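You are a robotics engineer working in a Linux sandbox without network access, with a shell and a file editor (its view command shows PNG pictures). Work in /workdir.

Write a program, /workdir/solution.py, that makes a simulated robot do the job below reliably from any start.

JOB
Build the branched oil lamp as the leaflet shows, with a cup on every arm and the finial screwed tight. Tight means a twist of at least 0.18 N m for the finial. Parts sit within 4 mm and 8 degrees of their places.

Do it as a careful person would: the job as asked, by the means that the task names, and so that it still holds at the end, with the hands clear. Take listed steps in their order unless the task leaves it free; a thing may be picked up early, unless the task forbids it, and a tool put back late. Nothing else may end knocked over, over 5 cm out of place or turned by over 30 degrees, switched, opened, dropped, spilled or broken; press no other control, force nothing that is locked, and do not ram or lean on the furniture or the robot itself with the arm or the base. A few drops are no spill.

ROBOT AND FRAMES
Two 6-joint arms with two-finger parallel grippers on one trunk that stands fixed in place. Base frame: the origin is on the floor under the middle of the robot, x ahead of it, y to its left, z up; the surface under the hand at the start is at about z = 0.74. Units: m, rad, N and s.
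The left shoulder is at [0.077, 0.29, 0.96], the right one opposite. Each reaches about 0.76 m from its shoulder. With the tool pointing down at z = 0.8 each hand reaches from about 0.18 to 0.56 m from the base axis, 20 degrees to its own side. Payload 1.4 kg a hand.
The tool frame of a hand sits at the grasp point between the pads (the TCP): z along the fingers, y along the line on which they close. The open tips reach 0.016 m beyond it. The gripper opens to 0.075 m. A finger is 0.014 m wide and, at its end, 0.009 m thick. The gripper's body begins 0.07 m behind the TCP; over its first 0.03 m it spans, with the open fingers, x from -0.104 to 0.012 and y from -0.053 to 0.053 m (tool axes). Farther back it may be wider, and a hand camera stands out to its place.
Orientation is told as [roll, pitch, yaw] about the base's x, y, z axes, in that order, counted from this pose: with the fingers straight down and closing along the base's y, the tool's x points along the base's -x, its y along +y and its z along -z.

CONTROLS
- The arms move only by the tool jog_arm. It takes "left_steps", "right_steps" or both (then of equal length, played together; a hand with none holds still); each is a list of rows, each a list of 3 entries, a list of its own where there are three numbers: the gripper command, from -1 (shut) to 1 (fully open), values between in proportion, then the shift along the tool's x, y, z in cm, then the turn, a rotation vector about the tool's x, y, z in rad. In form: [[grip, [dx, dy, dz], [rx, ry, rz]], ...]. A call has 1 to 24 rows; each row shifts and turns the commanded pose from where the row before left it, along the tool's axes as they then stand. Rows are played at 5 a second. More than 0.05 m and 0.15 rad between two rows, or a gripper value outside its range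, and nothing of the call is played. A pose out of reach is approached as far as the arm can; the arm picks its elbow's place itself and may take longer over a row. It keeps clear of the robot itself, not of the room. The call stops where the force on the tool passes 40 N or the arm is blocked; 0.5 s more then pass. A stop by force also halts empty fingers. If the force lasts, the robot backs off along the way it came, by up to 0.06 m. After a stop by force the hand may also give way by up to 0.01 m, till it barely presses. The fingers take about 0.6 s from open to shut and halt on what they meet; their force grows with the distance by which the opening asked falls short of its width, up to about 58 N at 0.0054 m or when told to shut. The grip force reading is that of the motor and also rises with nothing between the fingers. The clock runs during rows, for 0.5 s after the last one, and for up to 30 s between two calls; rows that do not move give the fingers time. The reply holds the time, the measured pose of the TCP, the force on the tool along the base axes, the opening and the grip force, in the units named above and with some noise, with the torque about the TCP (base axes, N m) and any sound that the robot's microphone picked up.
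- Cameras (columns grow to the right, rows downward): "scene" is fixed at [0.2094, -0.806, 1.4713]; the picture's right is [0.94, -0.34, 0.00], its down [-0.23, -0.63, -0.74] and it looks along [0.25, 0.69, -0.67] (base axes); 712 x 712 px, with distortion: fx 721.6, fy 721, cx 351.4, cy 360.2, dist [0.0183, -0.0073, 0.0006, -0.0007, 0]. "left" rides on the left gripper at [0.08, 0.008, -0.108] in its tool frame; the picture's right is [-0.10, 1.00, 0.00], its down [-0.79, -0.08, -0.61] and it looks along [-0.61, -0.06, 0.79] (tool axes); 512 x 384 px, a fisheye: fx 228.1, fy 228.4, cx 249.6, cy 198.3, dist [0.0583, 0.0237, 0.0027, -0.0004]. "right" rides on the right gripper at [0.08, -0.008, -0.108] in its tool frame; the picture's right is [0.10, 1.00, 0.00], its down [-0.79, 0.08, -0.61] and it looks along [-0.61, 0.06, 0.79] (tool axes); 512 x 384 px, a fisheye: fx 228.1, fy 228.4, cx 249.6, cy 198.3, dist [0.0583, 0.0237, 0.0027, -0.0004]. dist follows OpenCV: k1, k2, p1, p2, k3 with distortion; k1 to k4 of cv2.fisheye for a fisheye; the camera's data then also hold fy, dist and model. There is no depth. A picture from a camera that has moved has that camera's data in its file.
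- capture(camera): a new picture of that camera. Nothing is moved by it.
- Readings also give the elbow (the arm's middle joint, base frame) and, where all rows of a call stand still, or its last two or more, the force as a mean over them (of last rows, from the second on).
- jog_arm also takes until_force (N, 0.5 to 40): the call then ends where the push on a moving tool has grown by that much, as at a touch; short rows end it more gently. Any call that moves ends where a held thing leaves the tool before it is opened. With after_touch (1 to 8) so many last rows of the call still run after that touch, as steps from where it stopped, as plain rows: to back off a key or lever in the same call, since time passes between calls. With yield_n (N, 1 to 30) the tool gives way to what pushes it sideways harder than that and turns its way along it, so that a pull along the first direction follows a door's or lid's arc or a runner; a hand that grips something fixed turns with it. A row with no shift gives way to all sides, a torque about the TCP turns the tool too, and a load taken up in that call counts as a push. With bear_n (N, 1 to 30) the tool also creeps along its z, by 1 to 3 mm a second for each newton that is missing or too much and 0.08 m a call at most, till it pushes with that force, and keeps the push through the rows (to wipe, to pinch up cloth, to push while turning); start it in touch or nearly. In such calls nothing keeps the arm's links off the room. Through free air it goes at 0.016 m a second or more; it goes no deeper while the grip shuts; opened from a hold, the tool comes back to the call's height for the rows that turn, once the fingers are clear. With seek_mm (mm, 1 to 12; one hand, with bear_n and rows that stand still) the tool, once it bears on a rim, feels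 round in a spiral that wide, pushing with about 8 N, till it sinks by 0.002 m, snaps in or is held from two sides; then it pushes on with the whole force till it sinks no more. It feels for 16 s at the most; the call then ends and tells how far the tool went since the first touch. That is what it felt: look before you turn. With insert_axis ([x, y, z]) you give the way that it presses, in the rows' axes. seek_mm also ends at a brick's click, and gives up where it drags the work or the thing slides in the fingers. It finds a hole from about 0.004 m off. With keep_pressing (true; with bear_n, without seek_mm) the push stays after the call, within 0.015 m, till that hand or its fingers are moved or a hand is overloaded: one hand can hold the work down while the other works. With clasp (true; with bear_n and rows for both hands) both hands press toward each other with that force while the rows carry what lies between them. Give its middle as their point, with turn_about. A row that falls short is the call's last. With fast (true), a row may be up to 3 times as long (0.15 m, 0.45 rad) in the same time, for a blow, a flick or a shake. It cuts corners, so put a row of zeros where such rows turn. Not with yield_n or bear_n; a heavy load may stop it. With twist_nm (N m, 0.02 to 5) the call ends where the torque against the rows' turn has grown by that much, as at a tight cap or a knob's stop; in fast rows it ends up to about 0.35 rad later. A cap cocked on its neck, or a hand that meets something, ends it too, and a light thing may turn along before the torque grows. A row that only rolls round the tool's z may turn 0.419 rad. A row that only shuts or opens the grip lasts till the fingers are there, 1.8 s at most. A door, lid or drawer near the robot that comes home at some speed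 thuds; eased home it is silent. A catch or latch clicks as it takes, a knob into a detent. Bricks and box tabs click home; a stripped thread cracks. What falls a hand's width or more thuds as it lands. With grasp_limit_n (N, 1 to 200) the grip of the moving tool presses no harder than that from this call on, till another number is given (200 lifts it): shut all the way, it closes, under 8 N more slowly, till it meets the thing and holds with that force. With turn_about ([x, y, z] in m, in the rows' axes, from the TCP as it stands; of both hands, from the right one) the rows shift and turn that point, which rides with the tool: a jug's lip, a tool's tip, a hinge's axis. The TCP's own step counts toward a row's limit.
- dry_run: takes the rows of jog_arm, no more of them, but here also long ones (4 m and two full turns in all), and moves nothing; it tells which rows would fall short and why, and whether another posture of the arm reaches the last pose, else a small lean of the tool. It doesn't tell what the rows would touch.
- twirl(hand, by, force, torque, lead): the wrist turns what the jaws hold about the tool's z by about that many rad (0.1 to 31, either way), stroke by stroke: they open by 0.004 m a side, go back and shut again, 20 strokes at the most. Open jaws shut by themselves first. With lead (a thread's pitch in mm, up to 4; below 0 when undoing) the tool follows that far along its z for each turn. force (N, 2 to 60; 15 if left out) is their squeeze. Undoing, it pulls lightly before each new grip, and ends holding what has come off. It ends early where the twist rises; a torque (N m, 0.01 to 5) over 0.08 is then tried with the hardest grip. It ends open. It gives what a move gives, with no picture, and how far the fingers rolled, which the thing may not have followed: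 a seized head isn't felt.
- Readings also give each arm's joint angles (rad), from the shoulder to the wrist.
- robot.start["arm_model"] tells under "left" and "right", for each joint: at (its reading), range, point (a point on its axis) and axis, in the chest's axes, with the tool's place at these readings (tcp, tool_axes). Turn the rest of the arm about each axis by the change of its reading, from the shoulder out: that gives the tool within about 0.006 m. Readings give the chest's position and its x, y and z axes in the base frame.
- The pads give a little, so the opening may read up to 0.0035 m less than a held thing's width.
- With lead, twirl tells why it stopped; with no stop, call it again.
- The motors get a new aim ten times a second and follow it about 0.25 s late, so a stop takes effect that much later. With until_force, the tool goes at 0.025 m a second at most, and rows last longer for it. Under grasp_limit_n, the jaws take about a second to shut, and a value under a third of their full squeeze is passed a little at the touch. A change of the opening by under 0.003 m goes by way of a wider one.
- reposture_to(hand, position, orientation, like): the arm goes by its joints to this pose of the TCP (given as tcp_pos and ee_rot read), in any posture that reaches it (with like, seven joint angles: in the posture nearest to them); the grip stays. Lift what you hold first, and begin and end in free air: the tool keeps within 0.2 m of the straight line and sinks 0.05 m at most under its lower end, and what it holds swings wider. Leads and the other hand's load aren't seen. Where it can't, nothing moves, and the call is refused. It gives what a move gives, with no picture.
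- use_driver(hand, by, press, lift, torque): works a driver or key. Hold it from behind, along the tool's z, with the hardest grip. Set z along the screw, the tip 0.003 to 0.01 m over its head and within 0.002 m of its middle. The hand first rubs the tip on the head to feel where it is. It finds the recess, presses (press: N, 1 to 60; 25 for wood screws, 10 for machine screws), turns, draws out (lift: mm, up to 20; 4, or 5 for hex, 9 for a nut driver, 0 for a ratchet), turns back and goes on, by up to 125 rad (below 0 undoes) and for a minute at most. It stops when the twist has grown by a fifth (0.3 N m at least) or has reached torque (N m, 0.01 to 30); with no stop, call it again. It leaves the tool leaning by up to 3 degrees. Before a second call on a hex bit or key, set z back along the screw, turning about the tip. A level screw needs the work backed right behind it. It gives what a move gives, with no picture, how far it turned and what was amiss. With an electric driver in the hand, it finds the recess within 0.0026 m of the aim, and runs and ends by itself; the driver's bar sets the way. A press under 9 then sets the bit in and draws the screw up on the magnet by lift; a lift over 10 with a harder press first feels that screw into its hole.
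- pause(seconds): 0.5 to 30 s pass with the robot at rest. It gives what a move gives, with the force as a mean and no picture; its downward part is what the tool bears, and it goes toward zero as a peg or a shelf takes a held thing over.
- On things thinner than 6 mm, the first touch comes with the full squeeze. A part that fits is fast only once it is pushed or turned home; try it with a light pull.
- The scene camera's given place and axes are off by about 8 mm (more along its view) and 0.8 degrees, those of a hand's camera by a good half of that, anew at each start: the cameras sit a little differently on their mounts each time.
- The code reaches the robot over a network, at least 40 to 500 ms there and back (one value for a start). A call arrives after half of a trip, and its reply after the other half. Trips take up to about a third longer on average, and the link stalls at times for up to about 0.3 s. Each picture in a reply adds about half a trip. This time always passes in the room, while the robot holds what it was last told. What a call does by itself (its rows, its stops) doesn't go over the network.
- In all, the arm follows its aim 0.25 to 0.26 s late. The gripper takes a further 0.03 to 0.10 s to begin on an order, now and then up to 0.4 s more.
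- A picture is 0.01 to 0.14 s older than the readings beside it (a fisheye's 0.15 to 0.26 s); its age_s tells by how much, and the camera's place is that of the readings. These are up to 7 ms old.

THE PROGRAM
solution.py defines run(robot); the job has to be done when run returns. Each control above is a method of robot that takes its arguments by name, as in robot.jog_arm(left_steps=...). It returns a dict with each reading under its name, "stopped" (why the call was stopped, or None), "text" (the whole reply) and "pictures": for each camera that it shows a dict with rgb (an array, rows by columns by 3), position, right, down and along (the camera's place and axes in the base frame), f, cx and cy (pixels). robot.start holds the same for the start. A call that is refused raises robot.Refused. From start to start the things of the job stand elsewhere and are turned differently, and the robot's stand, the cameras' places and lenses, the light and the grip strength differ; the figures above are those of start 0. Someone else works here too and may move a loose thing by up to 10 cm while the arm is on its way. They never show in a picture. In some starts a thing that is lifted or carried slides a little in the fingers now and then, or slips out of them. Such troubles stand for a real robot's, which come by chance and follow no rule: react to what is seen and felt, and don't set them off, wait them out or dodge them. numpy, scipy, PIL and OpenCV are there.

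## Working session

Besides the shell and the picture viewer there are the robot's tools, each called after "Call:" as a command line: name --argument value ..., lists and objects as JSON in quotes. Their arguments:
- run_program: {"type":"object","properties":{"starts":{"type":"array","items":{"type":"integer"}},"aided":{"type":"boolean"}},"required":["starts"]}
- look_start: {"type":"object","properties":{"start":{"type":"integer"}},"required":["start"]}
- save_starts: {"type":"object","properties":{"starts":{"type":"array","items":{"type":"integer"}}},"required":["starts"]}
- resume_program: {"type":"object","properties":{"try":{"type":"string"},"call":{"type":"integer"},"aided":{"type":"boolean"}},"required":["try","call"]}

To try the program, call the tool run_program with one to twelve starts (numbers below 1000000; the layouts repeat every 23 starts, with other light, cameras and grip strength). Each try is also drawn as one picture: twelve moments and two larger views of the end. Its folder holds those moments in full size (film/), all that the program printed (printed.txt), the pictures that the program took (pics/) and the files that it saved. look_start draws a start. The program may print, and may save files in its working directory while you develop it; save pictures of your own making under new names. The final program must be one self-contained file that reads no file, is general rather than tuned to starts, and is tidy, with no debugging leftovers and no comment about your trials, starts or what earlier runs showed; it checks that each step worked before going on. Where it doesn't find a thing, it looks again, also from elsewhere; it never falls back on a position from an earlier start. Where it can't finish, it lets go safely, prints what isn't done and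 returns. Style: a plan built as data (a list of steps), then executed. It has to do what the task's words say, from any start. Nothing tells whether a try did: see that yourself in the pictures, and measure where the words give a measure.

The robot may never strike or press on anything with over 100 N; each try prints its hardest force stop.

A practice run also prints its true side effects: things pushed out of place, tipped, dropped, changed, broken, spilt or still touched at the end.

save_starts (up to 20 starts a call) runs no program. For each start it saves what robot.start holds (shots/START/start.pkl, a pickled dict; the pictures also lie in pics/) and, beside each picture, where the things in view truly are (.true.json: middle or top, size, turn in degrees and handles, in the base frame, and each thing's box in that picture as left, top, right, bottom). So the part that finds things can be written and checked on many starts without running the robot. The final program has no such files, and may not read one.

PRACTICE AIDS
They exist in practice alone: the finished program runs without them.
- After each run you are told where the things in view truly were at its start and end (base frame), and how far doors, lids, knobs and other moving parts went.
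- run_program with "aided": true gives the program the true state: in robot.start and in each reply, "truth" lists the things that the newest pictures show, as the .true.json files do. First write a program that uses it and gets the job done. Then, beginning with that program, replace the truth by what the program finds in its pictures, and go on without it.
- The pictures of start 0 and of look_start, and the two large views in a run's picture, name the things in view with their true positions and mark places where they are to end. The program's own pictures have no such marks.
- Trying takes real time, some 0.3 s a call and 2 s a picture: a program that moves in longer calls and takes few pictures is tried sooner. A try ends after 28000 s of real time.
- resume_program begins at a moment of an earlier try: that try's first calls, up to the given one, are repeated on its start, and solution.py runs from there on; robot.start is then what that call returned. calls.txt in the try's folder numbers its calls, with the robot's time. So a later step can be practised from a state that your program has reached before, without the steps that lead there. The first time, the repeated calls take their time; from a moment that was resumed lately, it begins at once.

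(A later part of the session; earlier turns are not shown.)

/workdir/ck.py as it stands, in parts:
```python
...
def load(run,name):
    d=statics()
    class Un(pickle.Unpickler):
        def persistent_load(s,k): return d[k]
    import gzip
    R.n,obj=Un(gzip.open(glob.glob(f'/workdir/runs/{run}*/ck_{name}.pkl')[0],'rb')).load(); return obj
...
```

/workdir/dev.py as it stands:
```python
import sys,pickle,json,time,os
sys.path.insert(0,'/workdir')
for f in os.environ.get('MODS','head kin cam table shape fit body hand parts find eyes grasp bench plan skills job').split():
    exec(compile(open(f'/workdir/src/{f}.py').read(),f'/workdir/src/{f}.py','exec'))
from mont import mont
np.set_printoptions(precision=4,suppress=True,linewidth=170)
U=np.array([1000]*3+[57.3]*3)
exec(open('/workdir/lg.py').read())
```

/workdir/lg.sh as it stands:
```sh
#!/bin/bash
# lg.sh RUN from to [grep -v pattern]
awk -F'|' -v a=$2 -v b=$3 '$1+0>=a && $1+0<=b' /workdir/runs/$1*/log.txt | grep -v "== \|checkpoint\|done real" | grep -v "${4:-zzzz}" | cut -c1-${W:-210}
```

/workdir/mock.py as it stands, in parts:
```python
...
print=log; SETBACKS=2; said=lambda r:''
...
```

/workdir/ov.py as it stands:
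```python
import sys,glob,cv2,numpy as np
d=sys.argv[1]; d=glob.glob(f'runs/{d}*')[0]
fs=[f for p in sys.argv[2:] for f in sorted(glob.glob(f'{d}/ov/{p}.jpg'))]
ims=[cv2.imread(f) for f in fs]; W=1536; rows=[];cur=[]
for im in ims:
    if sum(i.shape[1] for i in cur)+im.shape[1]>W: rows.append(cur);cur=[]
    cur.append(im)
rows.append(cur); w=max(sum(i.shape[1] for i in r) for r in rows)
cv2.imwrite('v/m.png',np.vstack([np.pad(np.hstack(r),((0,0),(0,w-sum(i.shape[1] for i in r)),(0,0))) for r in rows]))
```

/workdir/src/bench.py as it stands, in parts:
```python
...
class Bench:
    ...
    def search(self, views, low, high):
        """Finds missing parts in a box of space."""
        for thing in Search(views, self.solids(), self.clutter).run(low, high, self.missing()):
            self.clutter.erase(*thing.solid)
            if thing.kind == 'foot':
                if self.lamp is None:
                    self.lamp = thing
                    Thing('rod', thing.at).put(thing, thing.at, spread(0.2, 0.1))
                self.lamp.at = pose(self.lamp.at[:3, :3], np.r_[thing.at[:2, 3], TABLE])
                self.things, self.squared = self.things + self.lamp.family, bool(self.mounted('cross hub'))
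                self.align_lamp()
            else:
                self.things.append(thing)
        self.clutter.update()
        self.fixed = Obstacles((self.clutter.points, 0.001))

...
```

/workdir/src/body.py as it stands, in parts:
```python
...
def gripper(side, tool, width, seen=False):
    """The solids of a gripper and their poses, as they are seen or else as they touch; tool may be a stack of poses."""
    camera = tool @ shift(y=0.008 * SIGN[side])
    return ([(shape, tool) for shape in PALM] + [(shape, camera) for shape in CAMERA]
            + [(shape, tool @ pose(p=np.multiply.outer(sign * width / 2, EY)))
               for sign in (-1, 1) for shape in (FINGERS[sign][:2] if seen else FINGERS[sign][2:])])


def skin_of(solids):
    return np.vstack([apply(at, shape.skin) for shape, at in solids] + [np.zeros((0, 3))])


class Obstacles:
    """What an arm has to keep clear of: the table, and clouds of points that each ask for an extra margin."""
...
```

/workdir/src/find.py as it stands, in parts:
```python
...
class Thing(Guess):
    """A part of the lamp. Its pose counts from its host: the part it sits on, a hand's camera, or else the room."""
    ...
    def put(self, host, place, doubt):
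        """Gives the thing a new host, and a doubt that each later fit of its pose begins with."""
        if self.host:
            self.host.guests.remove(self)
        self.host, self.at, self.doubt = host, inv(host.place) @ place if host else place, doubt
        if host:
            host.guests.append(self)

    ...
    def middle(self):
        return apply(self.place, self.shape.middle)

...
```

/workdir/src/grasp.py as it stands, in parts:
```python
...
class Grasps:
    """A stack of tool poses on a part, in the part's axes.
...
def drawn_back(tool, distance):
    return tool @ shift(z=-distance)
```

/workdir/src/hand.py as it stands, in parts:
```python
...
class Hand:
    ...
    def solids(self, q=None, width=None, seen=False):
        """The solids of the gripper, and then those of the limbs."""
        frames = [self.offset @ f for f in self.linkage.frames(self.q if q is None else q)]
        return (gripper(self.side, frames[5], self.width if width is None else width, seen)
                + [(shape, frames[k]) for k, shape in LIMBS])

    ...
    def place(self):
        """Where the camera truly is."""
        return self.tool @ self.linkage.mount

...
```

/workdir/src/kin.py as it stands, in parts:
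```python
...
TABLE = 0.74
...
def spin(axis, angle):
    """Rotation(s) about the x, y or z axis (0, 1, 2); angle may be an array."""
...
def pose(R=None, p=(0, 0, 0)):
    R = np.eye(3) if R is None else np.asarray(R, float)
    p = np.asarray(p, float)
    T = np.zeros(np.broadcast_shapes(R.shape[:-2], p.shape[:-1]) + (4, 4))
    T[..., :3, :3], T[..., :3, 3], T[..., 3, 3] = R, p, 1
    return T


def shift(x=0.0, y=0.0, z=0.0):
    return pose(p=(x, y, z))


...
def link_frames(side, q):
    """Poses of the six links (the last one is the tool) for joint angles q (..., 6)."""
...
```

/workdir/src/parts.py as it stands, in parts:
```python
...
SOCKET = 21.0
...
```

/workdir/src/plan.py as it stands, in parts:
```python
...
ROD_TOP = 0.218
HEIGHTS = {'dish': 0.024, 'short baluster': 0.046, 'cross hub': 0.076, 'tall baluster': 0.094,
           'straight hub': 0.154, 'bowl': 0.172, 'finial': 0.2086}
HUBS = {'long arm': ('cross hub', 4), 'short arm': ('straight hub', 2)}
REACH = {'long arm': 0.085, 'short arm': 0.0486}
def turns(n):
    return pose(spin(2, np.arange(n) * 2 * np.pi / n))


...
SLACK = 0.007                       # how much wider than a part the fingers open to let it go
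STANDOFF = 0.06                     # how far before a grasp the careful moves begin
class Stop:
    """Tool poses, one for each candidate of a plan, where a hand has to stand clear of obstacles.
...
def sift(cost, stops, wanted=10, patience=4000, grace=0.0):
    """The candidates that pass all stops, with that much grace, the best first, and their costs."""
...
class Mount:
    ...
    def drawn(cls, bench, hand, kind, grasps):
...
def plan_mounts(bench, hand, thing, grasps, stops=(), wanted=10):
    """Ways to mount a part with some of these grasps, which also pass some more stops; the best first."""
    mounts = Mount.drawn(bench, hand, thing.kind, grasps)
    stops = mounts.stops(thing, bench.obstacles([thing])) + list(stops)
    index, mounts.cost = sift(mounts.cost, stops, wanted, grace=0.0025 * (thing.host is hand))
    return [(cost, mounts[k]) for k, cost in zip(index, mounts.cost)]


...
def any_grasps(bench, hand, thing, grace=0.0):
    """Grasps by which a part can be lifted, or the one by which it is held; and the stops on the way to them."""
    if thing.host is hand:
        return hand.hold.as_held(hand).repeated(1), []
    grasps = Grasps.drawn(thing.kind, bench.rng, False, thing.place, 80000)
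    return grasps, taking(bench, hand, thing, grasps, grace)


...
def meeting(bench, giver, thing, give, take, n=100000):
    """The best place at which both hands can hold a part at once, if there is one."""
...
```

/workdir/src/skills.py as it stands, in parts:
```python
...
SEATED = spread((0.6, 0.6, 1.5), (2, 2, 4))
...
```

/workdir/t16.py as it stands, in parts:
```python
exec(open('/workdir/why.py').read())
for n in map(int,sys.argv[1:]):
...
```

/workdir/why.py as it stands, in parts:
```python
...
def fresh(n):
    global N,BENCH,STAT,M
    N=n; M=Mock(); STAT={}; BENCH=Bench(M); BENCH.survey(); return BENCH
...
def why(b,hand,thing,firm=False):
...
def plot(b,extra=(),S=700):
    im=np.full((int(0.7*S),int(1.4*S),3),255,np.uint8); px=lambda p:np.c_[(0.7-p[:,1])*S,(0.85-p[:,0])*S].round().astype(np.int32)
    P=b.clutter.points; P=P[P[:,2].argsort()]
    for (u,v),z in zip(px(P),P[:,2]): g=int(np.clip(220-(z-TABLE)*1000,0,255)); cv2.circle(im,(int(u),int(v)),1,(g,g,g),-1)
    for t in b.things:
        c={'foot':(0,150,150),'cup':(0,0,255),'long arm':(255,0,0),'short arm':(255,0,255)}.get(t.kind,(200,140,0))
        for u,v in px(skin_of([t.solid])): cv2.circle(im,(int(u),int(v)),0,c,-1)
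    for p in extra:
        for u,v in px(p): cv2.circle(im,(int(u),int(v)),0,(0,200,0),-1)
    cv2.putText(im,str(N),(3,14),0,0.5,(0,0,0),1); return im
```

```bash
cd /workdir; cat > u3.py <<'E'
exec(open('/workdir/why.py').read())
b=fresh(24); foot=b.lamp; b.things=foot.family; rod=foot.guests[0]
X,Y=map(float,sys.argv[1:3])
def add(kind,host,seat):
    t=Thing(kind,host.place@seat); t.put(host,host.place@seat,SEATED); b.things.append(t); return t
def rem(t): b.things.remove(t); t.put(None,t.place,SEATED)
def test(kind):
    t=Thing(kind,shift(0.5,0.5,2)); out=[]
    for h in b.hands:
        g=Grasps.drawn(kind,b.rng,True,count=12000); w=plan_mounts(b,h,t,g,wanted=10)
        out.append('  -  ' if not w else '%2d/%.1f'%(min(len(w),99),w[0][0]))
    return '%s %s'%tuple(out)
for k in ('dish','short baluster'): add(k,rod,shift(z=HEIGHTS[k]))
hub=add('cross hub',rod,shift(z=HEIGHTS['cross hub'])); seats=turns(4)@shift(x=SOCKET/1000,z=0.018)
for deg in range(0,360,15):
    foot.at=pose(spin(2,np.radians(deg)),(X,Y,TABLE)); row=[]
    A=[add('long arm',hub,s) for s in seats[1:]]; row.append(test('long arm')); A.append(add('long arm',hub,seats[0]))
    C=[add('cup',a,shift(x=0.085,z=0.0245)) for a in A[:3]]; row.append(test('cup')); C.append(add('cup',A[3],shift(x=0.085,z=0.0245)))
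    tb=add('tall baluster',rod,shift(z=HEIGHTS['tall baluster'])); sh=add('straight hub',rod,shift(z=HEIGHTS['straight hub']))
    S=[add('short arm',sh,seats[2])]; row.append(test('short arm')); S.append(add('short arm',sh,seats[0]))
    C.append(add('cup',S[0],shift(x=REACH['short arm'],z=0.0245))); row.append(test('cup'))
    builtins.print('%3d'%deg,' | '.join(row),flush=True)
    for t in C+S+[sh,tb]+A: rem(t)
E
OMP_NUM_THREADS=1 python3 u3.py 0.36 -0.11 2>&1 | grep -v "VP\|WARN"
```

```text
  0   -   36/1.2 | 41/0.9 44/0.7 |   -   38/1.3 | 49/0.9 50/0.7
 15   -   74/1.2 | 46/0.8 36/0.7 |   -   67/1.3 | 50/0.9 50/0.7
 30   -   70/1.2 | 50/0.8 32/0.7 |   -   60/1.3 | 50/0.8 50/0.7
 45   -   63/1.1 | 50/0.7 36/0.7 |   -   72/1.3 | 50/0.8 50/0.7
 60 36/1.4 78/1.1 | 50/0.7 36/0.7 | 49/2.2 75/1.3 | 50/0.8 50/0.7
 75 42/2.1 34/1.2 | 50/0.7 41/0.7 | 31/1.8 69/1.3 | 50/0.7 50/0.7
 90 38/2.0 38/1.1 | 50/0.7 44/0.7 | 72/1.7 71/1.3 | 50/0.8 50/0.7
105 38/2.0 58/1.1 | 49/0.7 47/0.7 | 51/1.8 48/1.3 | 50/0.7 50/0.7
120 45/2.0 31/1.1 | 50/0.6 47/0.6 | 41/1.7 61/1.3 | 50/0.8 50/0.7
135 42/2.0 43/1.1 | 50/0.7 44/0.6 | 58/1.7 56/1.2 | 50/0.7 50/0.7
150 36/2.0 57/1.3 | 50/0.7 46/0.6 | 50/1.8 30/1.3 | 50/0.7 50/0.7
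165  3/2.2  1/2.6 | 50/0.7 38/0.6 | 47/1.8 50/1.8 | 50/0.8 50/0.7
180   -    1/2.6 | 50/0.7 39/0.6 | 34/2.0 72/1.7 | 50/0.8 50/0.7
195 45/1.3  2/2.6 | 50/0.7 40/0.6 |  1/2.5 63/1.7 | 50/0.8 50/0.7
210   -   26/2.1 | 50/0.7 41/0.6 |   -   61/1.6 | 50/0.8 50/0.7
225   -   34/2.1 | 50/0.8 40/0.6 |   -   59/1.7 | 50/0.9 50/0.7
240   -   34/2.2 | 46/0.9 42/0.6 |   -   71/1.8 | 50/0.9 50/0.7
255   -   36/2.1 | 33/0.9 42/0.6 |   -   70/1.9 | 46/0.9 50/0.7
270   -   40/1.6 | 50/1.0 35/0.6 |   -   99/1.5 | 39/1.0 50/0.7
285   -   37/1.1 | 22/1.1 46/0.6 |   -   49/1.2 | 27/1.0 50/0.7
300   -   40/1.2 | 23/1.1 47/0.6 |   -   41/1.3 | 16/1.1 50/0.7
315   -   45/1.1 | 24/1.0 48/0.6 |   -   54/1.3 | 22/1.0 50/0.7
330   -   47/1.1 | 28/1.0 45/0.7 |   -   37/1.3 | 43/1.0 50/0.7
345   -   38/1.1 | 23/1.0 44/0.7 |   -   84/1.3 | 47/1.0 50/0.7
```

```bash
cd /workdir; W=230 ./lg.sh 022_start24 553 616 "zzz" | grep -v tap; python3 ov.py 022_start24 0568 0586 0605 0611
```

```text
553|1435   plan_direct right long arm[354.  72. 860.] cpu 0.2 50
553|1435  > seat right long arm pivot -0.00 drop 0.000 tilt 50
556|1444   fit long arm [-0.1  0.1 -0.3  0.4 -0.1  0.2] l=0.40 s=0.50/44 loc [1]
560|1454   fit long arm [ 4.   0.3 -3.1  1.  -1.9 -0. ] l=0.46 s=0.46/57,0.61/59 | cross hub [ 0.8  0.3 -0.4  0.   0.   1. ] l=0.44 s=0.80/144,0.67/108 loc [0, 1]
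560|1454   off [-1.48  0.63 25.79  1.04  3.18  2.63]
563|1467    settle [-1.2  1.  -0.9] [-1.3  0.4  0.1] [-0.9  0.3 -0. ]
568|1476   fit long arm [-1.4 -0.5 -1.4  1.2 -2.   0.6] l=0.43 s=0.16/33,0.86/54,0.29/96 | cross hub [-0.5 -0.4 -0.2 -0.6 -0.2 -0.8] l=0.39 s=0.58/112,0.61/97,0.67/110 loc [0, 0, 1]
568|1476   fit long arm [ 0.   0.2 -0.3  0.1  0.2 -0.1] l=0.39 s=0.19/30,0.82/54,0.33/107 loc [0, 0, 1]
568|1476   fit long arm [ 0.  -0.3  0.3 -0.1  0.2 -0. ] l=0.47 s=0.30/26,0.84/56,0.29/99 | cross hub [ 0.  -0.1  0.1  1.1 -0.   0.2] l=0.39 s=0.64/106,0.61/95,0.65/106 loc [0, 0, 1]
568|1476   off [ 0.45 -1.36  3.16 -0.18  1.32  1.31]
570|1485    settle [-0.8  1.4 -0.2] [-0.3  0.5  0.4]
581|1506    glide [0.1 0.9 0.7] F [-0.  2. -4.] w 11.1
586|1515   fit long arm [ 0.7  1.  -0.6  1.1 -1.9 -0.2] l=0.45 s=0.22/49,0.43/85,0.63/162 | cross hub [ 1.2  1.  -0.4 -0.2  0.5  0.2] l=0.26 s=0.49/102,0.62/113,0.33/105 loc [0, 0, 1]
586|1515   off [-0.33 -0.99  5.17  0.15  2.55 -0.16]
589|1527    settle [0.6 1.4 1.1] [0.1 1.2 1.3] [-0.1  0.7  0.8]
600|1548    glide [2.5 1.5 0.7] F [ 1.  3. -4.] w 11.1
605|1557   fit long arm [-1.4  0.5  0.5 -0.1  0.3 -0.1] l=0.41 s=0.20/51,0.58/164,0.54/21 | cross hub [-1.7 -0.2  0.8 -0.6 -0.1 -0.4] l=0.28 s=0.55/106,0.33/117,0.65/121 loc [0, 0, 1]
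605|1557   off [-3.43 -0.22  3.27 -0.38  0.37  0.16]
607|1566    settle [1.7 1.1 0.8] [ 0.5  0.  -0.1]
609|1572    glide [-0.   0.8  4.3] F [-4.  1.  5.] w 11.1
611|1572   fit long arm [-1.4  1.5  1.5 -0.3  0.9 -1.8] l=0.08 s=0.30/61,0.00/0 | cross hub [ 0.4  0.1 -0.   0.4  0.5 -1.6] l=0.34 s=0.61/43,0.67/80 loc [0, 0]
611|1572   plugged [ 0.73 -1.02  1.99  0.23 -0.27 -0.01]
611|1572   end [ 0.73 -1.02  1.99  0.23 -0.27 -0.01]
612|1574    glide [-0.2  0.2  0.2] F [-2.  0.  0.] w 11.1
614|1577    glide [-1.3 -4.4 -2.6] F [2. 0. 1.] w 18.1
616|1577   fit long arm [ 0.2 -0.3 -0.2 -0.8 -0.4  0.3] l=0.47 s=0.47/153,0.85/78 loc [0, 0]
616|1577   sits [ 0.14  0.03 -0.03  1.64  0.62  1.78]
616|1577    true off [('foot', array([  0.1,  -1.4, -96.9])), ('long arm', array([ 0.6,  0.8, -1.9])), ('long arm', array([-0.3, -1.2, -1.3])), ('long arm', array([ 0.5, -2.1, -0.9])), ('long arm', array([-0.3, -1.2,  0.6]))]
616|1577   plan_direct left cup[363.  54. 754.] cpu 0.4 30
616|1577   plan_direct right cup[363.  54. 754.] cpu 0.4 24
616|1577  > pick left cup[363.  54. 754.] grasp pinch [ 0.  0. 24.] z [-0.16 -0.05 -0.99] d 2.6
```

View /workdir/v/m.png

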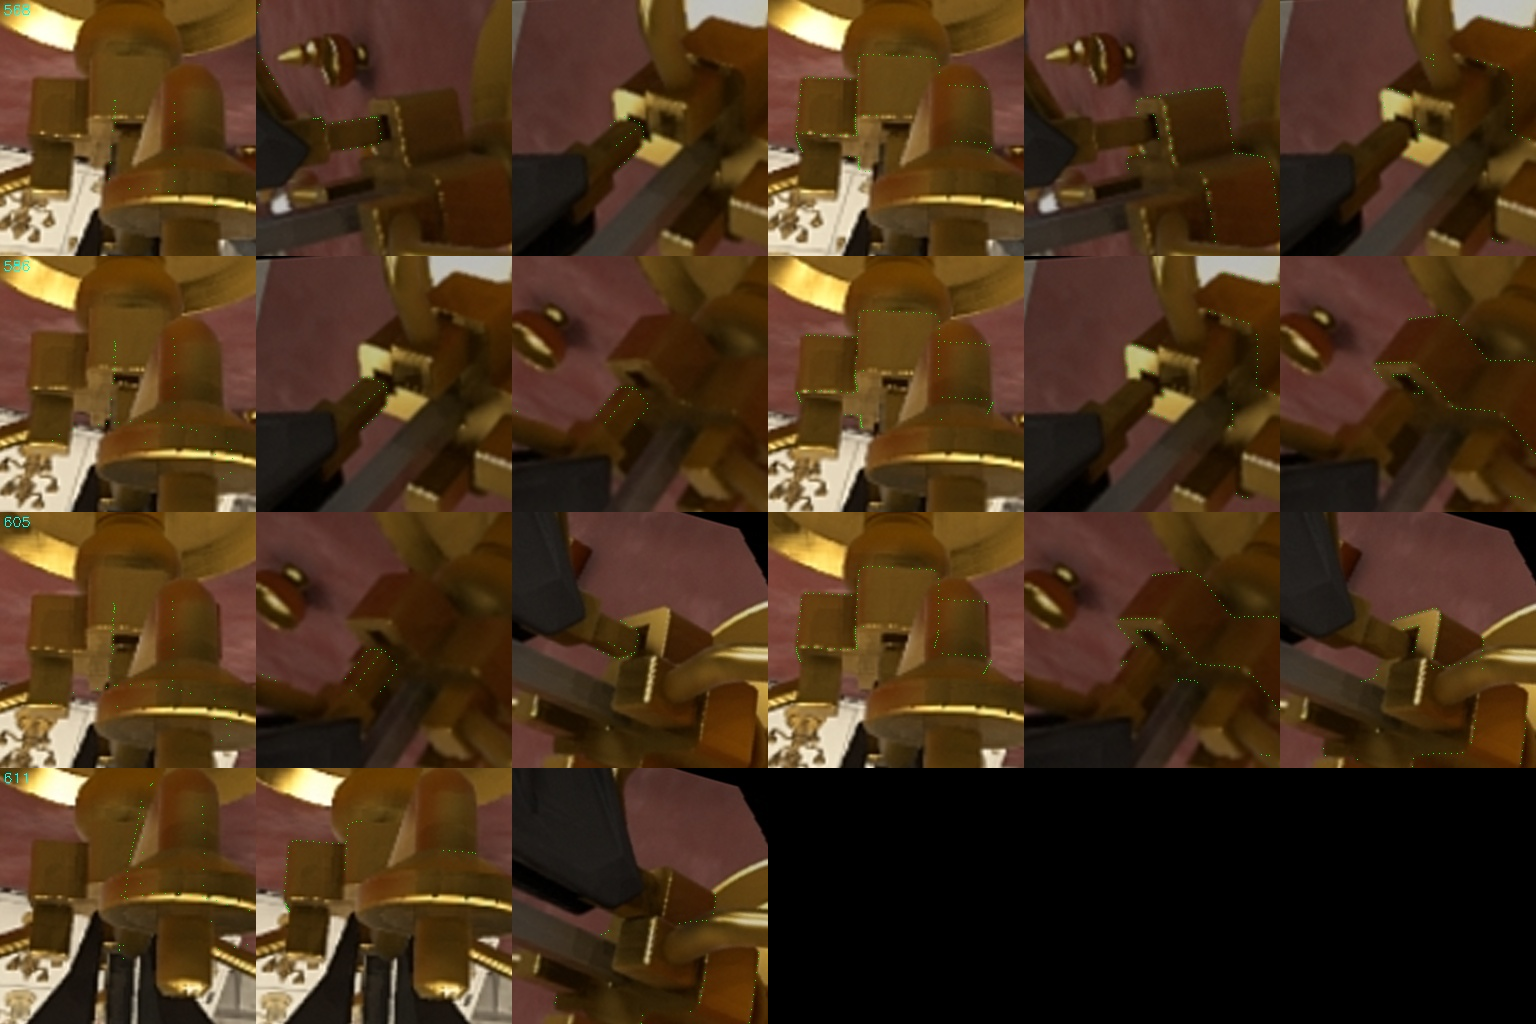

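```bash
cd /workdir; W=230 ./lg.sh 022_start24 353 404 "settle\|glide"; W=230 ./lg.sh 022_start27 158 175 "glide"; python3 ov.py 022_start27 0385 0387 0420 0424 0426
```

```text
353|916   fit long arm [ 0.3  0.7 -0.3  0.3 -1.7 -0.3] l=0.70 s=0.72/171,0.69/193,0.69/183 loc [1, 1, 1]
353|916   sits [ 1.22 -1.01 -0.2   2.03  3.23  0.18]
353|916    true off [('foot', array([ -1.4,  -1.3, -96.8])), ('long arm', array([-1. , -0.5,  0.3]))]
353|916   plan_direct left long arm[408. 226. 769.] cpu 1.3 30
353|916   plan_direct right long arm[408. 226. 769.] cpu 0.3 0
353|916  > pick left long arm[408. 226. 769.] grasp pinch [ 0.  0. 12.] z [-0.25  0.   -0.97] d 11.7
357|927   fit long arm [ 0.  -0.   0.1  0.2 -0.3 -0. ] l=0.72 s=0.61/197 loc [1]
359|932   fit long arm [-0.  -0.1  0.2 -0.2 -0.4 -0.1] l=0.62 s=0.47/211 loc [1]
361|939   width 11.6 of 11.2
363|940   fit long arm [-0.   0.1 -0.4 -0.1  0.2 -0.2] l=0.71 s=0.74/26 loc [1]
363|940   plan_direct left long arm[407. 227. 808.] cpu 0.0 0
363|940   plan_pass left long arm[407. 227. 808.] cpu 0.9 False
363|940   plan_stagings left long arm[407. 227. 808.] cpu 0.3 58
363|940  > put_down left
366|952   fit long arm [ 0.   0.  -0.  -0.   0.4  0.5] l=0.61 s=0.63/20 loc [0]
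372|962   fit long arm [-0.1 -0.1  0.2 -0.9 -0.2 -0.7] l=0.74 s=0.77/97 loc [0]
372|962   plan_direct left long arm[313. 377. 747.] cpu 0.0 0
372|962   plan_direct right long arm[313. 377. 747.] cpu 0.0 0
372|962   plan_pass left long arm[313. 377. 747.] cpu 1.5 True
372|962  > pick left long arm[313. 377. 747.] grasp pinch [  0.   0. -11.] z [ 0.   -1.   -0.08] d 13.2
376|973   fit long arm [-0.1 -0.1  0.5  0.   0.7  0.2] l=0.84 s=0.76/236 loc [1]
378|978   fit long arm [-0.   0.  -0.  -0.  -0.1 -0. ] l=0.82 s=0.70/225 loc [1]
382|993   width 6.2 of 7.0
384|994   fit long arm [-0.  0. -0. -0. -0.  0.] l=0.83 s=0.73/194 loc [1]
384|994   plan_direct left long arm[313. 377. 789.] cpu 0.0 0
384|994   plan_pass left long arm[313. 377. 789.] cpu 0.9 True
384|994  > hand_over left grasp pinch [ 0.  0. 12.] z [-0.13  0.   -0.99] d 10.0
386|1001   fit long arm [-0.  -0.   0.1  0.6  0.1  0.2] l=0.82 s=0.78/193 loc [1]
390|1011   fit long arm [-0.1 -0.1 -0.  -0.1  0.   0. ] l=0.81 s=0.68/135,0.77/196 loc [1, 1]
393|1019   fit long arm [-0.1 -0.   0.1 -0.1  0.   0. ] l=0.83 s=0.88/143,0.76/196 loc [1, 1]
397|1034   width 11.4 of 11.2
401|1037   fit long arm [ 0.  -0.1 -0.3  0.2  0.2 -0.1] l=0.60 s=0.53/19,0.42/160 loc [1, 1]
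403|1045   plan_direct right long arm[332. 249. 812.] cpu 3.8 0
403|1045   plan_pass right long arm[332. 249. 812.] cpu 1.0 False
403|1045   plan_stagings right long arm[332. 249. 812.] cpu 0.2 33
403|1045  > put_down right
159|436   fit dish [ 0.5  0.2 -0.1  0.1 -0.1 -0. ] l=0.55 s=0.48/251 loc [1]
159|436   plan_direct right dish[ 715. -153.  803.] cpu 0.3 132
159|436  > seat right dish pivot -0.17 drop 0.000 tilt 46
162|444   fit dish [-0.1 -0.  -0.   0.   0.1  0. ] l=0.50 s=0.47/254 loc [1]
166|454   fit dish [ 0.4 -1.7  1.9  0.1 -0.5 -0.2] l=0.56 s=0.44/257,0.61/122 | rod [ 0.6 -0.9 -0.   0.   0.   0.1] l=-0.02 s=0.55/132,0.56/220 loc [0, 1]
166|454   off [ 2.2  -2.31 35.52 -1.39 -1.3  -0.27]
169|467    settle [2.2 1.5 5.2] [1.4 2.3 4.5] [2.1 1.3 1.6]
174|477   fit dish [-0.4 -0.4 -0.  -0.3 -0.3  0. ] l=0.51 s=0.44/226,0.60/166,0.38/177 | rod [-0.6 -0.5  0.   0.  -0.   0.2] l=-0.01 s=0.48/111,0.54/203,0.85/94 loc [0, 0, 0]
174|477   off [-0.4   1.13  1.61  0.25  0.23 -0.09]
175|482    settle [-2.8 -1.8 -8.1]
```

View /workdir/v/m.png

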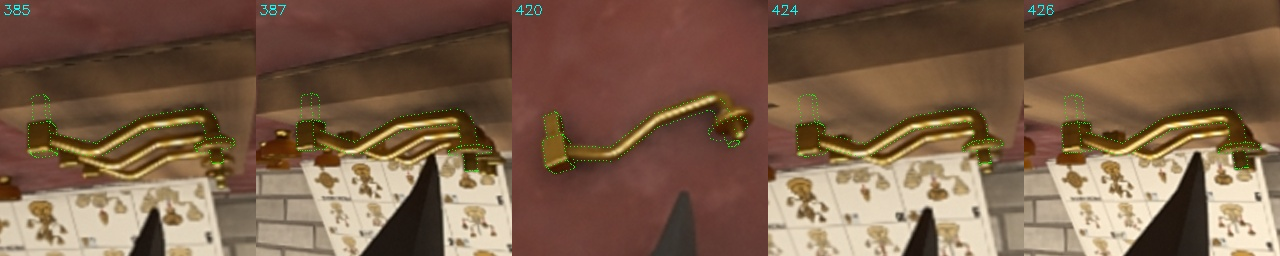

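```bash
cd /workdir; cat > u4.py <<'E'
import pickle,sys,numpy as np
np.set_printoptions(precision=1,suppress=True,linewidth=200)
for run,lo,hi in (('022_start27',160,178),('022_start25',194,196),('022_start25',237,237)):
  for m in pickle.load(open(f'/workdir/runs/{run}/moves.pkl','rb')):
    if lo<=m['n']<=hi: print(m['n'],m['side'],m['rows'],'q0',np.degrees(m['q0']),'c',np.degrees(m['c']),'q-c',np.degrees(m['q']-m['c']),m['F'],(m['stop'] or '')[:150])
E
python3 u4.py; sed -n 60,146p src/kin.py; grep -n "^195\|^237" runs/022_start25/calls.txt | cut -c1-600
```

```text
161 right 28 q0 [ 10.6  68.6  44.7  18.8  75.4 -19.5] c [ 32.6 -14.7 117.7  25.9  85.6  -8.6] q-c [0.4 0.5 0.4 1.2 0.6 0.1] [-0.5  0.3 -1. ] 
165 left 36 q0 [-50.2 -10.1 100.1  65.   89.9  -0.1] c [ 31.6  19.2 134.4 -59.6  61.5  86.7] q-c [-0.   0.   0.   0.1  0.  -0.1] [ 1.  -1.1  0.4] 
167 right 17 q0 [ 33.  -14.2 118.1  27.2  86.2  -8.5] c [ 33.  -13.6 122.5  20.   86.1  -8.9] q-c [-0.3  0.4  0.7  1.9 -0.7  0.1] [-0.4 -0.5  0.1] 
168 right 15 q0 [ 32.6 -13.2 123.1  21.9  85.4  -8.8] c [ 33.  -13.6 122.5  20.   86.1  -8.9] q-c [0.2 0.4 0.7 1.9 0.1 0.1] [ 0.  -0.7 -0.3] 
169 right 15 q0 [ 33.2 -13.2 123.1  22.   86.1  -8.8] c [ 33.  -13.6 122.5  20.   86.1  -8.9] q-c [-0.2  0.8  0.8  1.9 -0.4  0.1] [-2.   0.  -0.6] 
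173 left 36 q0 [ 31.5  19.2 134.5 -57.8  61.9  86.4] c [ 24.   42.6  75.5 -32.7  10.5  -8.5] q-c [-0.   0.1  0.   0.8  0.2 -0.7] [ 2.1 -0.4  0.7] 
175 right 15 q0 [ 32.8 -12.7 123.3  22.8  85.7  -8.8] c [ 32.7 -13.5 122.4  20.1  85.4  -9. ] q-c [ 0.3  1.3  1.3  3.   0.6 -0.2] [ 0.8 -0.4 -1. ] 
176 right 5 q0 [ 32.9 -12.2 123.8  23.1  86.   -9.1] c [ 32.5 -14.3 118.5  24.4  85.2  -8.8] q-c [0.4 1.9 1.4 4.2 1.3 0.1] [ 0.2  0.7 -2.5] 
177 right 3 q0 [ 32.9 -12.4 119.8  28.6  86.5  -8.7] c [ 32.5 -14.4 117.3  24.9  85.2  -9.2] q-c [0.3 1.9 1.  4.7 1.  0. ] [ 1.9  0.6 -1.3] 
178 right 2 q0 [ 32.8 -12.5 118.3  29.5  86.2  -9.1] c [ 32.5 -14.4 118.   24.9  85.2  -8.8] q-c [ 0.3  1.7  1.   4.3  0.9 -0.3] [ 0.7 -0.1 -0.1] 
194 left 0 q0 [ 40.7  44.  108.9 -19.7  43.3 -33.2] c [ 40.7  44.  108.9 -19.7  43.3 -33.2] q-c [ 0.  -0.  -0.1  0.2  0.4 -0.1] [-1.4  0.5 -0.5] 
195 left 9 q0 [ 40.7  44.  108.8 -19.5  43.7 -33.3] c [ 49.3  39.4 123.2 -42.4  77.2  -6.9] q-c [0. 0. 0. 0. 0. 0.] [-1.1  1.2  1. ] stopped in row 10 (left hand): the arm was blocked; the commanded pose is now the measured one
196 left 1 q0 [ 49.3  39.4 123.2 -42.4  77.2  -6.9] c [ 49.3  39.4 123.2 -42.4  77.2  -6.9] q-c [-0.1 -0.   0.  -0.1 -0.2 -0. ] [ 1.9 -2.5 -0.5] 
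237 left 6 q0 [ 48.3  38.  123.2 -39.4  74.9  -8.4] c [ 48.5  38.  123.2 -39.4  74.9  -8.8] q-c [0. 0. 0. 0. 0. 0.] [-0.2  0.8  0.7] stopped in row 7 (left hand): the arm was blocked; the commanded pose is now the measured one
def inv(T):
    Rt = np.swapaxes(T[..., :3, :3], -1, -2)
    return pose(Rt, -(Rt @ T[..., :3, 3:])[..., 0])


def apply(T, points):
    return np.asarray(points, float) @ np.swapaxes(T[..., :3, :3], -1, -2) + (
        T[:3, 3] if T.ndim == 2 else T[..., None, :3, 3])


def moved(T, d):
    """The pose T shifted by d along the base axes."""
    T = T.copy()
    T[..., :3, 3] += d
    return T


def twist(x):
    """Pose from six numbers: a shift and a rotation vector."""
    return pose(rot(x[3:6]), x[:3])


def untwist(T):
    return np.r_[T[:3, 3], rotvec(T[:3, :3])]


def gap(A, B):
    """Distance and angle between two poses."""
    d = untwist(inv(A) @ B)
    return np.linalg.norm(d[:3]), np.linalg.norm(d[3:])


def between(A, B, s):
    return A @ twist(s * untwist(inv(A) @ B))


# ---------------------------------------------------------------- kinematics

SIDES = ('left', 'right')
SIGN = {'left': 1.0, 'right': -1.0}
Q_LOW = np.array([-2.583, -1.535, 0.035, -1.535, 0.035, -2.059])
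Q_HIGH = np.array([3.019, 2.059, 3.054, 1.535, 3.106, 2.059])
UPPER_ARM, FOREARM, WRIST_DROP = 0.264, np.array([0.245, 0.0, 0.06]), 0.074
WRIST_IN_TOOL = np.array([-0.044, 0.0, -0.1663])


def shoulder(side):
    return np.array([0.06, 0.3 * SIGN[side], 0.96])


def link_frames(side, q):
    """Poses of the six links (the last one is the tool) for joint angles q (..., 6)."""
    q, s = np.asarray(q, float), SIGN[side]
    f1 = pose(spin(2, -s * q[..., 0]), shoulder(side))
    f2 = f1 @ pose(spin(1, q[..., 1]), (0.02, 0, 0))
    f3 = f2 @ pose(spin(1, q[..., 2] - np.pi / 2), (0, 0, UPPER_ARM))
    f4 = f3 @ pose(spin(1, q[..., 3] - np.pi / 2), FOREARM)
    f5 = f4 @ pose(spin(0, s * (q[..., 4] - np.pi / 2)), (0, 0, -WRIST_DROP))
    f6 = f5 @ pose(spin(2, s * q[..., 5]) @ DOWN) @ pose(p=-WRIST_IN_TOOL)
    return f1, f2, f3, f4, f5, f6


def forward(side, q):
    return link_frames(side, q)[5]


def inverse(side, T):
    """Joint angles for tool poses T (..., 4, 4), and how far (rad) they keep from the joints' ends."""
    s, R = SIGN[side], T[..., :3, :3]
    w = T[..., :3, 3] + R @ WRIST_IN_TOOL - shoulder(side)
    azimuth = np.arctan2(w[..., 1], w[..., 0])
    M = spin(2, -azimuth) @ R @ DOWN
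    pitch = np.arctan2(M[..., 0, 2], M[..., 2, 2])
    sway = -np.arcsin(np.clip(M[..., 1, 2], -1, 1))
    roll = np.arctan2(M[..., 1, 0], M[..., 1, 1])
    u = np.hypot(w[..., 0], w[..., 1]) - 0.02 + WRIST_DROP * np.sin(pitch)
    v = w[..., 2] + WRIST_DROP * np.cos(pitch)
    a, b = UPPER_ARM, np.linalg.norm(FOREARM)
    cosine = (u * u + v * v - a * a - b * b) / (2 * a * b)
    bend = np.arccos(np.clip(cosine, -1, 1))
    lean = np.arctan2(u, v) - np.arctan2(b * np.sin(bend), a + b * np.cos(bend))
    elbow = bend + np.arctan2(FOREARM[2], FOREARM[0])
    q = np.stack([-s * azimuth, lean, elbow, wrap(pitch - lean - elbow + np.pi),
                  np.pi / 2 + s * sway, s * roll], -1)
    room = np.minimum(q - Q_LOW, Q_HIGH - q).min(-1)
    room = np.minimum(room, np.where(cosine < 1, bend - 0.3, -0.3 - (cosine - 1)))
    return q, room
195:195 554.1 s jog_arm
237:237 666.1 s jog_arm
```

```bash
cd /workdir; cat > u5.py <<'E'
exec(open('/workdir/ck.py').read())
b,=load('022_start27',187); L,Rr=b.hands
names='palm0 palm1 cam0 cam1 f f upper elbow fore wrist'.split()
for ql,qr in (((31.6,19.2,134.4,-59.6,61.5,86.7),(33,-13.6,122.5,20,86,-8.9)),((24,42.6,75.5,-32.7,10.5,-8.5),(33,-13.6,122.5,20,86,-8.9))):
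    A,B=L.solids(np.radians(ql)),Rr.solids(np.radians(qr)); D=[]
    for i,a in enumerate(A):
        for j,c in enumerate(B): D.append((cKDTree(skin_of([a])).query(skin_of([c]))[0].min(),names[i],names[j]))
    print([(round(d*1e3),i,j) for d,i,j in sorted(D)[:5]]); print(A[0][1][:3,3],B[0][1][:3,3],[np.round(f[:3,3],3) for f in link_frames('right',np.radians(qr))],B[0][1][:3,:3])
D=[]
for i,a in enumerate(B[:6]):
    for j,c in enumerate(B[6:]): D.append((cKDTree(skin_of([a])).query(skin_of([c]))[0].min(),names[i],names[6+j]))
print([(round(d*1e3),i,j) for d,i,j in sorted(D)[:5]])
E
OMP_NUM_THREADS=1 python3 u5.py;  W=230 ./lg.sh 022_start27 187 239 "fit\|plan_"; python3 - <<'E'
import pickle,sys,numpy as np
np.set_printoptions(precision=1,suppress=True,linewidth=200)
for run,lo,hi in (('022_start27',187,215),):
  for m in pickle.load(open(f'/workdir/runs/{run}/moves.pkl','rb')):
    if lo<=m['n']<=hi: print(m['n'],m['side'],m['rows'],'c',np.degrees(m['c']),'q-c',np.degrees(m['q']-m['c']),m['F'],(m['stop'] or '')[:150])
E
```

```text
[(24, 'f', 'f'), (32, 'f', 'f'), (42, 'f', 'f'), (48, 'f', 'f'), (69, 'f', 'palm0')]
[ 0.39 -0.05  1.01] [ 0.36 -0.1   1.  ] [array([ 0.06, -0.3 ,  0.96]), array([ 0.08, -0.29,  0.96]), array([ 0.03, -0.32,  1.22]), array([ 0.23, -0.19,  1.19]), array([ 0.28, -0.15,  1.15]), array([ 0.37, -0.1 ,  1.01])] [[-0.47 -0.65  0.59]
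 [-0.42  0.76  0.49]
 [-0.77 -0.02 -0.64]]
[(60, 'f', 'f'), (74, 'f', 'f'), (91, 'f', 'palm0'), (119, 'palm0', 'f'), (121, 'palm0', 'palm0')]
[ 0.49 -0.08  1.06] [ 0.36 -0.1   1.  ] [array([ 0.06, -0.3 ,  0.96]), array([ 0.08, -0.29,  0.96]), array([ 0.03, -0.32,  1.22]), array([ 0.23, -0.19,  1.19]), array([ 0.28, -0.15,  1.15]), array([ 0.37, -0.1 ,  1.01])] [[-0.47 -0.65  0.59]
 [-0.42  0.76  0.49]
 [-0.77 -0.02 -0.64]]
[(1, 'palm1', 'wrist'), (10, 'cam0', 'wrist'), (26, 'palm0', 'wrist'), (27, 'palm1', 'fore'), (56, 'f', 'wrist')]
187|499    glide [-4.7 -3.8 -8.4] F [-0. -0. -3.] w 21.7
187|499 PRINT mount dish 1 of 1: the right hand was held up
187|499  > seat right dish pivot -0.19 drop 0.000 tilt 46
193|514   off [-7.54  6.17 15.93  0.15  0.13 -0.99]
195|525    settle [-0.7 -0.3 -0.8] [ 0.4  0.2 -0.5]
200|533   off [ 0.93 -0.72  1.79  0.25 -0.18  0.08]
201|538    settle [ 0.4 -0.3  0.5]
202|540   tap [0. 0.] [-0.22  0.81 -7.3 ]
203|542    glide [-0.6  0.1 -1.3] F [0. 0. 1.] w 21.7
204|544    glide [-0.6 -0.4  0.2] F [-0. -0.  0.] w 21.7
205|546    glide [ 0.   0.5 10.2] F [-4. -3.  5.] w 21.7
206|551   wiggled 9.245476360181886
207|556    glide [-0.8  0.9 10.2] F [-3. -3.  3.] w 21.7
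208|561   wiggled 9.880599796522185
209|563    glide [ 0.3 -0.5  1.9] F [-0.  0. -3.] w 21.7
210|565    glide [0.2 0.7 3.7] F [-0.  0. -1.] w 21.7
211|566    glide [0.6 1.2 1.3] F [ 0.  0. -3.] w 21.7
216|576   off [ 1.59 -1.6   4.84 -2.57 -3.37 -0.09]
218|585    settle [ 0.2  0.4 -1.5] [-0.4  0.3 -0.2]
219|587   tap [0. 0.] [-0.72 -0.3  -6.59]
220|589    glide [ 0.1 -0.2 -1. ] F [-0.  0.  0.] w 21.7
221|591    glide [-0.9 -0.1 -0.8] F [ 2.  0. -1.] w 21.7
222|593    glide [-0.8 -0.4  0. ] F [ 0.  1. -0.] w 21.7
223|597    glide [-0.9 -0.1 -0.1] F [-1.  0. -2.] w 21.7
228|605    glide [-1.9 -0.3  0.6] F [ 2. -1.  2.] w 22.2
229|607    glide [-2.4 -1.6 -0.6] F [ 1.  1. -2.] w 22.2
230|609    glide [-3.2 -0.6  0.7] F [ 1.  1. -1.] w 22.2
231|611    glide [-3.  -1.   1.5] F [1. 1. 5.] w 22.2
232|613    glide [-2.6 -1.3  0.4] F [-0.  1.  1.] w 22.2
233|615    glide [-2.6 -0.9  0.5] F [-0. -0.  1.] w 22.2
234|619    glide [-2.7  0.4  3. ] F [ 1. -0. -2.] w 22.2
234|619   end [ 0.3   2.38  2.16 -0.8  -0.65  0.09]
235|620    glide [-1.  -0.8 -0.3] F [ 6.  5. -4.] w 22.2
237|623    glide [-11.3  -5.5  -5.7] F [ 0.  1. -2.] w 30.9
239|623   sits [ 0.08 -0.07 -0.82 -0.49 -0.43 -0.95]
239|623    true off [('foot', array([  0.9,  -1.6, -96.8])), ('dish', array([ 0.9, -0.7, -0.4]))]
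239|623  > pick right short baluster[ 342. -385.  755.] grasp pinch [ 0.  0. 15.] z [ 0.13  0.07 -0.99] d 7.2
187 right 2 c [ 32.5 -14.4 117.3  24.9  85.2  -9.1] q-c [0.5 1.7 1.4 4.5 1.2 0.1] [-0.5 -0.2 -2.9] 
188 right 17 c [ 34.1 -14.9 118.   25.3  90.1  -4.2] q-c [0.3 1.6 1.2 4.3 0.9 0.1] [-0.4  0.5 -1.6] 
192 left 36 c [ 32.   28.6 135.3 -51.2  62.8 106. ] q-c [-0.2 -0.1 -0.2  0.3 -0.5  0.1] [-0.9 -0.2  0.3] 
194 right 16 c [ 34.5 -11.8 119.8  23.5  90.4  -4.8] q-c [-0.1  0.7  1.   2.4 -0.2 -0.1] [-0.1  1.  -0.5] 
195 right 15 c [ 34.5 -11.8 119.8  23.5  90.4  -4.8] q-c [-0.1  0.8  0.9  2.2 -0.1  0. ] [ 0.6  1.2 -1.8] 
199 left 27 c [ 24.8  55.   79.4  30.6  17.4 105.5] q-c [ 0.  -0.1 -0.1 -0.   0.2 -0. ] [ 0.8 -0.6 -0.4] 
201 right 15 c [ 34.7 -12.1 119.9  23.6  90.8  -4.7] q-c [-0.1  0.7  0.8  2.4 -0.1  0. ] [-1.5  1.  -0.3] 
202 right 5 c [ 34.9 -11.4 122.1  21.2  90.9  -4.7] q-c [-0.   0.6  0.3  2.8 -0.2  0. ] [-0.2  0.6 -0.2] 
203 right 5 c [ 34.7 -10.4 126.3  16.1  90.9  -4.7] q-c [0.2 0.3 0.8 2.4 0.  0.2] [0.2 0.5 0.6] 
204 right 5 c [ 34.7  -9.  130.2  10.8  90.7  -4.9] q-c [ 0.1 -0.   0.8  2.5  0.1  0.3] [-0.5 -0.2  0.1] 
205 right 5 c [ 34.8  -7.2 133.6   5.6  90.8  -4.8] q-c [-0.  -1.3 -0.1  3.6 -0.   0.5] [-4.3 -2.6  4.6] 
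206 right 22 c [ 34.8  -8.2 132.4   7.2  90.9  -4.7] q-c [ 0.2 -0.2  1.1  2.2  0.1  0.4] [-2.  -2.5  0.8] 
207 right 17 c [ 34.8  -7.1 134.1   4.4  90.9  -4.7] q-c [ 0.1 -1.1  0.6  3.1 -0.1  0.6] [-3.2 -3.   3.2] 
208 right 22 c [ 34.8  -7.6 133.3   5.7  90.9  -4.7] q-c [ 0.2 -0.3  0.9  2.5  0.2  0.3] [-1.7 -0.8  0.7] 
209 right 5 c [ 34.6 -10.6 127.8  13.7  90.7  -4.9] q-c [-0.   0.6  1.5  1.7 -0.1  0.1] [-0.5  0.1 -2.9] 
210 right 5 c [ 34.9 -12.  122.7  20.3  91.   -4.6] q-c [-0.   0.8  0.9  2.3 -0.1 -0.1] [-0.4  0.  -1.4] 
211 right 2 c [ 34.6 -12.5 119.5  23.9  90.7  -4.8] q-c [ 0.2  1.1  1.1  1.8 -0.   0.1] [ 0.4  0.2 -3.2] 
215 left 36 c [ 44.5   5.1 152.  -54.9 101.8  85.8] q-c [ 0.1  0.3  0.1 -0.3  0.2  0.1] [ 1.6 -0.8 -1.1] 
```

```bash
cd /workdir; cat > u6.py <<'E'
exec(open('/workdir/ck.py').read())
def dbg_pass(bench,giver,thing):
    gives, stops = any_grasps(bench, giver, thing)
    ok=sift(gives.cost, stops, 200, 4000)[0]
    import collections
    print(thing.kind,thing.middle.round(3),'axes',thing.place[:3,0].round(2),thing.place[:3,2].round(2),'gives',len(gives),'ok',len(ok),collections.Counter(tuple((gives[k].pinch*200).round()[[0,2]]*5) for k in ok).most_common(8))
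    mounts = plan_mounts(bench, giver.other, thing, Grasps.drawn(thing.kind, bench.rng, True), wanted=30)
    print(' mounts',len(mounts))
    for cost,way in mounts[:1]+mounts[1::max(len(mounts)//7,1)]:
        take=way.grasps
        bulk = [solid for back in (0, 0.015, 0.03, STANDOFF) for width in (take.width, take.opening) for solid in gripper(giver.other.side, drawn_back(take.tools, back), width)]
        near = Obstacles((skin_of(bulk), 0.002), table=False)
        apart = [Stop(giver, drawn_back(gives.tools, back), gives.width + SLACK, near) for back in (0, 0.015, 0.04)]
        G=gives[ok]; apart2=[Stop(giver, drawn_back(G.tools, back), G.width + SLACK, near) for back in (0, 0.015, 0.04)]
        a=sift(gives.cost, apart[:1] + stops + apart[1:], 4, 1500)[0]; a2=sift(G.cost,apart2,30)[0]
        print('  take %.1f'%cost,take.tools[:3,2].round(2),take.tools[:3,0].round(2),'apart',len(a),len(a2),[(tuple((G[k].pinch*1000).round()[[0,2]]),G[k].tools[:3,2].round(1).tolist(),meeting(bench,giver,thing,G[k],take) is not None) for k in a2[:9:3]])
np.set_printoptions(legacy='1.25')
for run,ck,xy in (('022_start27',388,(0.422,0.406)),('022_start27',427,(0.398,0.566)),('022_start24',933,(0.43,0.38)),('022_start25',556,(0.209,0.228))):
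    b,=load(run,ck); t=min(b.things,key=lambda t:np.linalg.norm(t.middle[:2]-xy)); dbg_pass(b,b.hands[0],t)
E
OMP_NUM_THREADS=1 python3 u6.py | cut -c1-260
```

```text
long arm [0.42 0.41 0.77] axes [ 0.    1.   -0.04] [-0.03  0.04  1.  ] gives 72336 ok 323 [((85.0, 25.0), 156), ((0.0, 10.0), 74), ((5.0, 10.0), 14), ((0.0, 15.0), 13), ((40.0, 15.0), 11), ((85.0, 30.0), 10), ((20.0, 15.0), 10), ((5.0, 15.0), 10)]
 mounts 73
  take 1.1 [-0.11  0.   -0.99] [-0.99  0.    0.11] apart 0 0 []
  take 1.2 [-0.01  0.   -1.  ] [-1.    0.    0.01] apart 0 0 []
  take 1.3 [-0.11  0.   -0.99] [-0.99  0.    0.11] apart 0 0 []
  take 1.5 [-0.12  0.   -0.99] [-0.99  0.    0.12] apart 0 0 []
  take 1.6 [-0.4   0.   -0.91] [-0.91  0.    0.4 ] apart 0 0 []
  take 1.6 [-0.11  0.   -0.99] [-0.99  0.    0.11] apart 0 0 []
  take 1.8 [-0.05  0.   -1.  ] [-1.    0.    0.05] apart 0 0 []
  take 2.0 [-0.01  0.   -1.  ] [-1.    0.    0.01] apart 0 0 []
  take 2.7 [-0.85  0.   -0.52] [ 0.52  0.   -0.85] apart 0 0 []
long arm [0.4  0.57 0.74] axes [-0.41 -0.91 -0.04] [-0.91  0.4   0.12] gives 0 ok 0 []
 mounts 63
  take 1.1 [-0.05  0.   -1.  ] [-1.    0.    0.05] apart 0 0 []
  take 1.2 [-0.  0. -1.] [-1.  0.  0.] apart 0 0 []
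  take 1.3 [-0.03  0.   -1.  ] [-1.    0.    0.03] apart 0 0 []
  take 1.5 [-0.03  0.   -1.  ] [-1.    0.    0.03] apart 0 0 []
  take 1.6 [-0.2   0.   -0.98] [-0.98  0.    0.2 ] apart 0 0 []
  take 1.6 [-0.09  0.   -1.  ] [-1.    0.    0.09] apart 0 0 []
  take 1.8 [-0.07  0.   -1.  ] [-1.    0.    0.07] apart 0 0 []
  take 1.9 [-0.03  0.   -1.  ] [-1.    0.    0.03] apart 0 0 []
short arm [0.42 0.38 0.74] axes [ 0.38 -0.93 -0.04] [-0.91 -0.38  0.15] gives 189 ok 0 []
 mounts 125
  take 1.2 [-0.02  0.   -1.  ] [-1.    0.    0.02] apart 0 0 []
  take 1.3 [ 0.04  0.   -1.  ] [-1.    0.   -0.04] apart 0 0 []
  take 1.4 [ 0.05  0.   -1.  ] [-1.    0.   -0.05] apart 0 0 []
  take 1.5 [-0.11  0.   -0.99] [-0.99  0.    0.11] apart 0 0 []
  take 1.6 [ 0.03  0.   -1.  ] [-1.    0.   -0.03] apart 0 0 []
  take 1.7 [-0.04  0.   -1.  ] [-1.    0.    0.04] apart 0 0 []
  take 1.8 [ 0.11  0.   -0.99] [-0.99  0.   -0.11] apart 0 0 []
  take 1.9 [ 0.08  0.   -1.  ] [-1.    0.   -0.08] apart 0 0 []
  take 2.1 [ 0.09  0.   -1.  ] [-1.    0.   -0.09] apart 0 0 []
long arm [0.21 0.23 0.74] axes [ 0.93 -0.27  0.27] [-0.21  0.21  0.95] gives 17173 ok 443 [((85.0, 25.0), 443)]
 mounts 73
  take 1.2 [-0.04  0.   -1.  ] [-1.    0.    0.04] apart 0 0 []
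  take 1.3 [-0.09  0.   -1.  ] [-1.    0.    0.09] apart 0 0 []
  take 1.4 [-0.28  0.   -0.96] [-0.96  0.    0.28] apart 0 0 []
  take 1.4 [-0.08  0.   -1.  ] [-1.    0.    0.08] apart 0 0 []
  take 1.5 [-0.28  0.   -0.96] [-0.96  0.    0.28] apart 0 0 []
  take 1.7 [-0.04  0.   -1.  ] [-1.    0.    0.04] apart 0 0 []
  take 1.9 [-0.03  0.   -1.  ] [-1.    0.    0.03] apart 0 0 []
  take 2.0 [-0.34  0.   -0.94] [-0.94  0.    0.34] apart 0 0 []
  take 2.6 [-0.76  0.   -0.66] [ 0.66  0.   -0.76] apart 0 0 []
```

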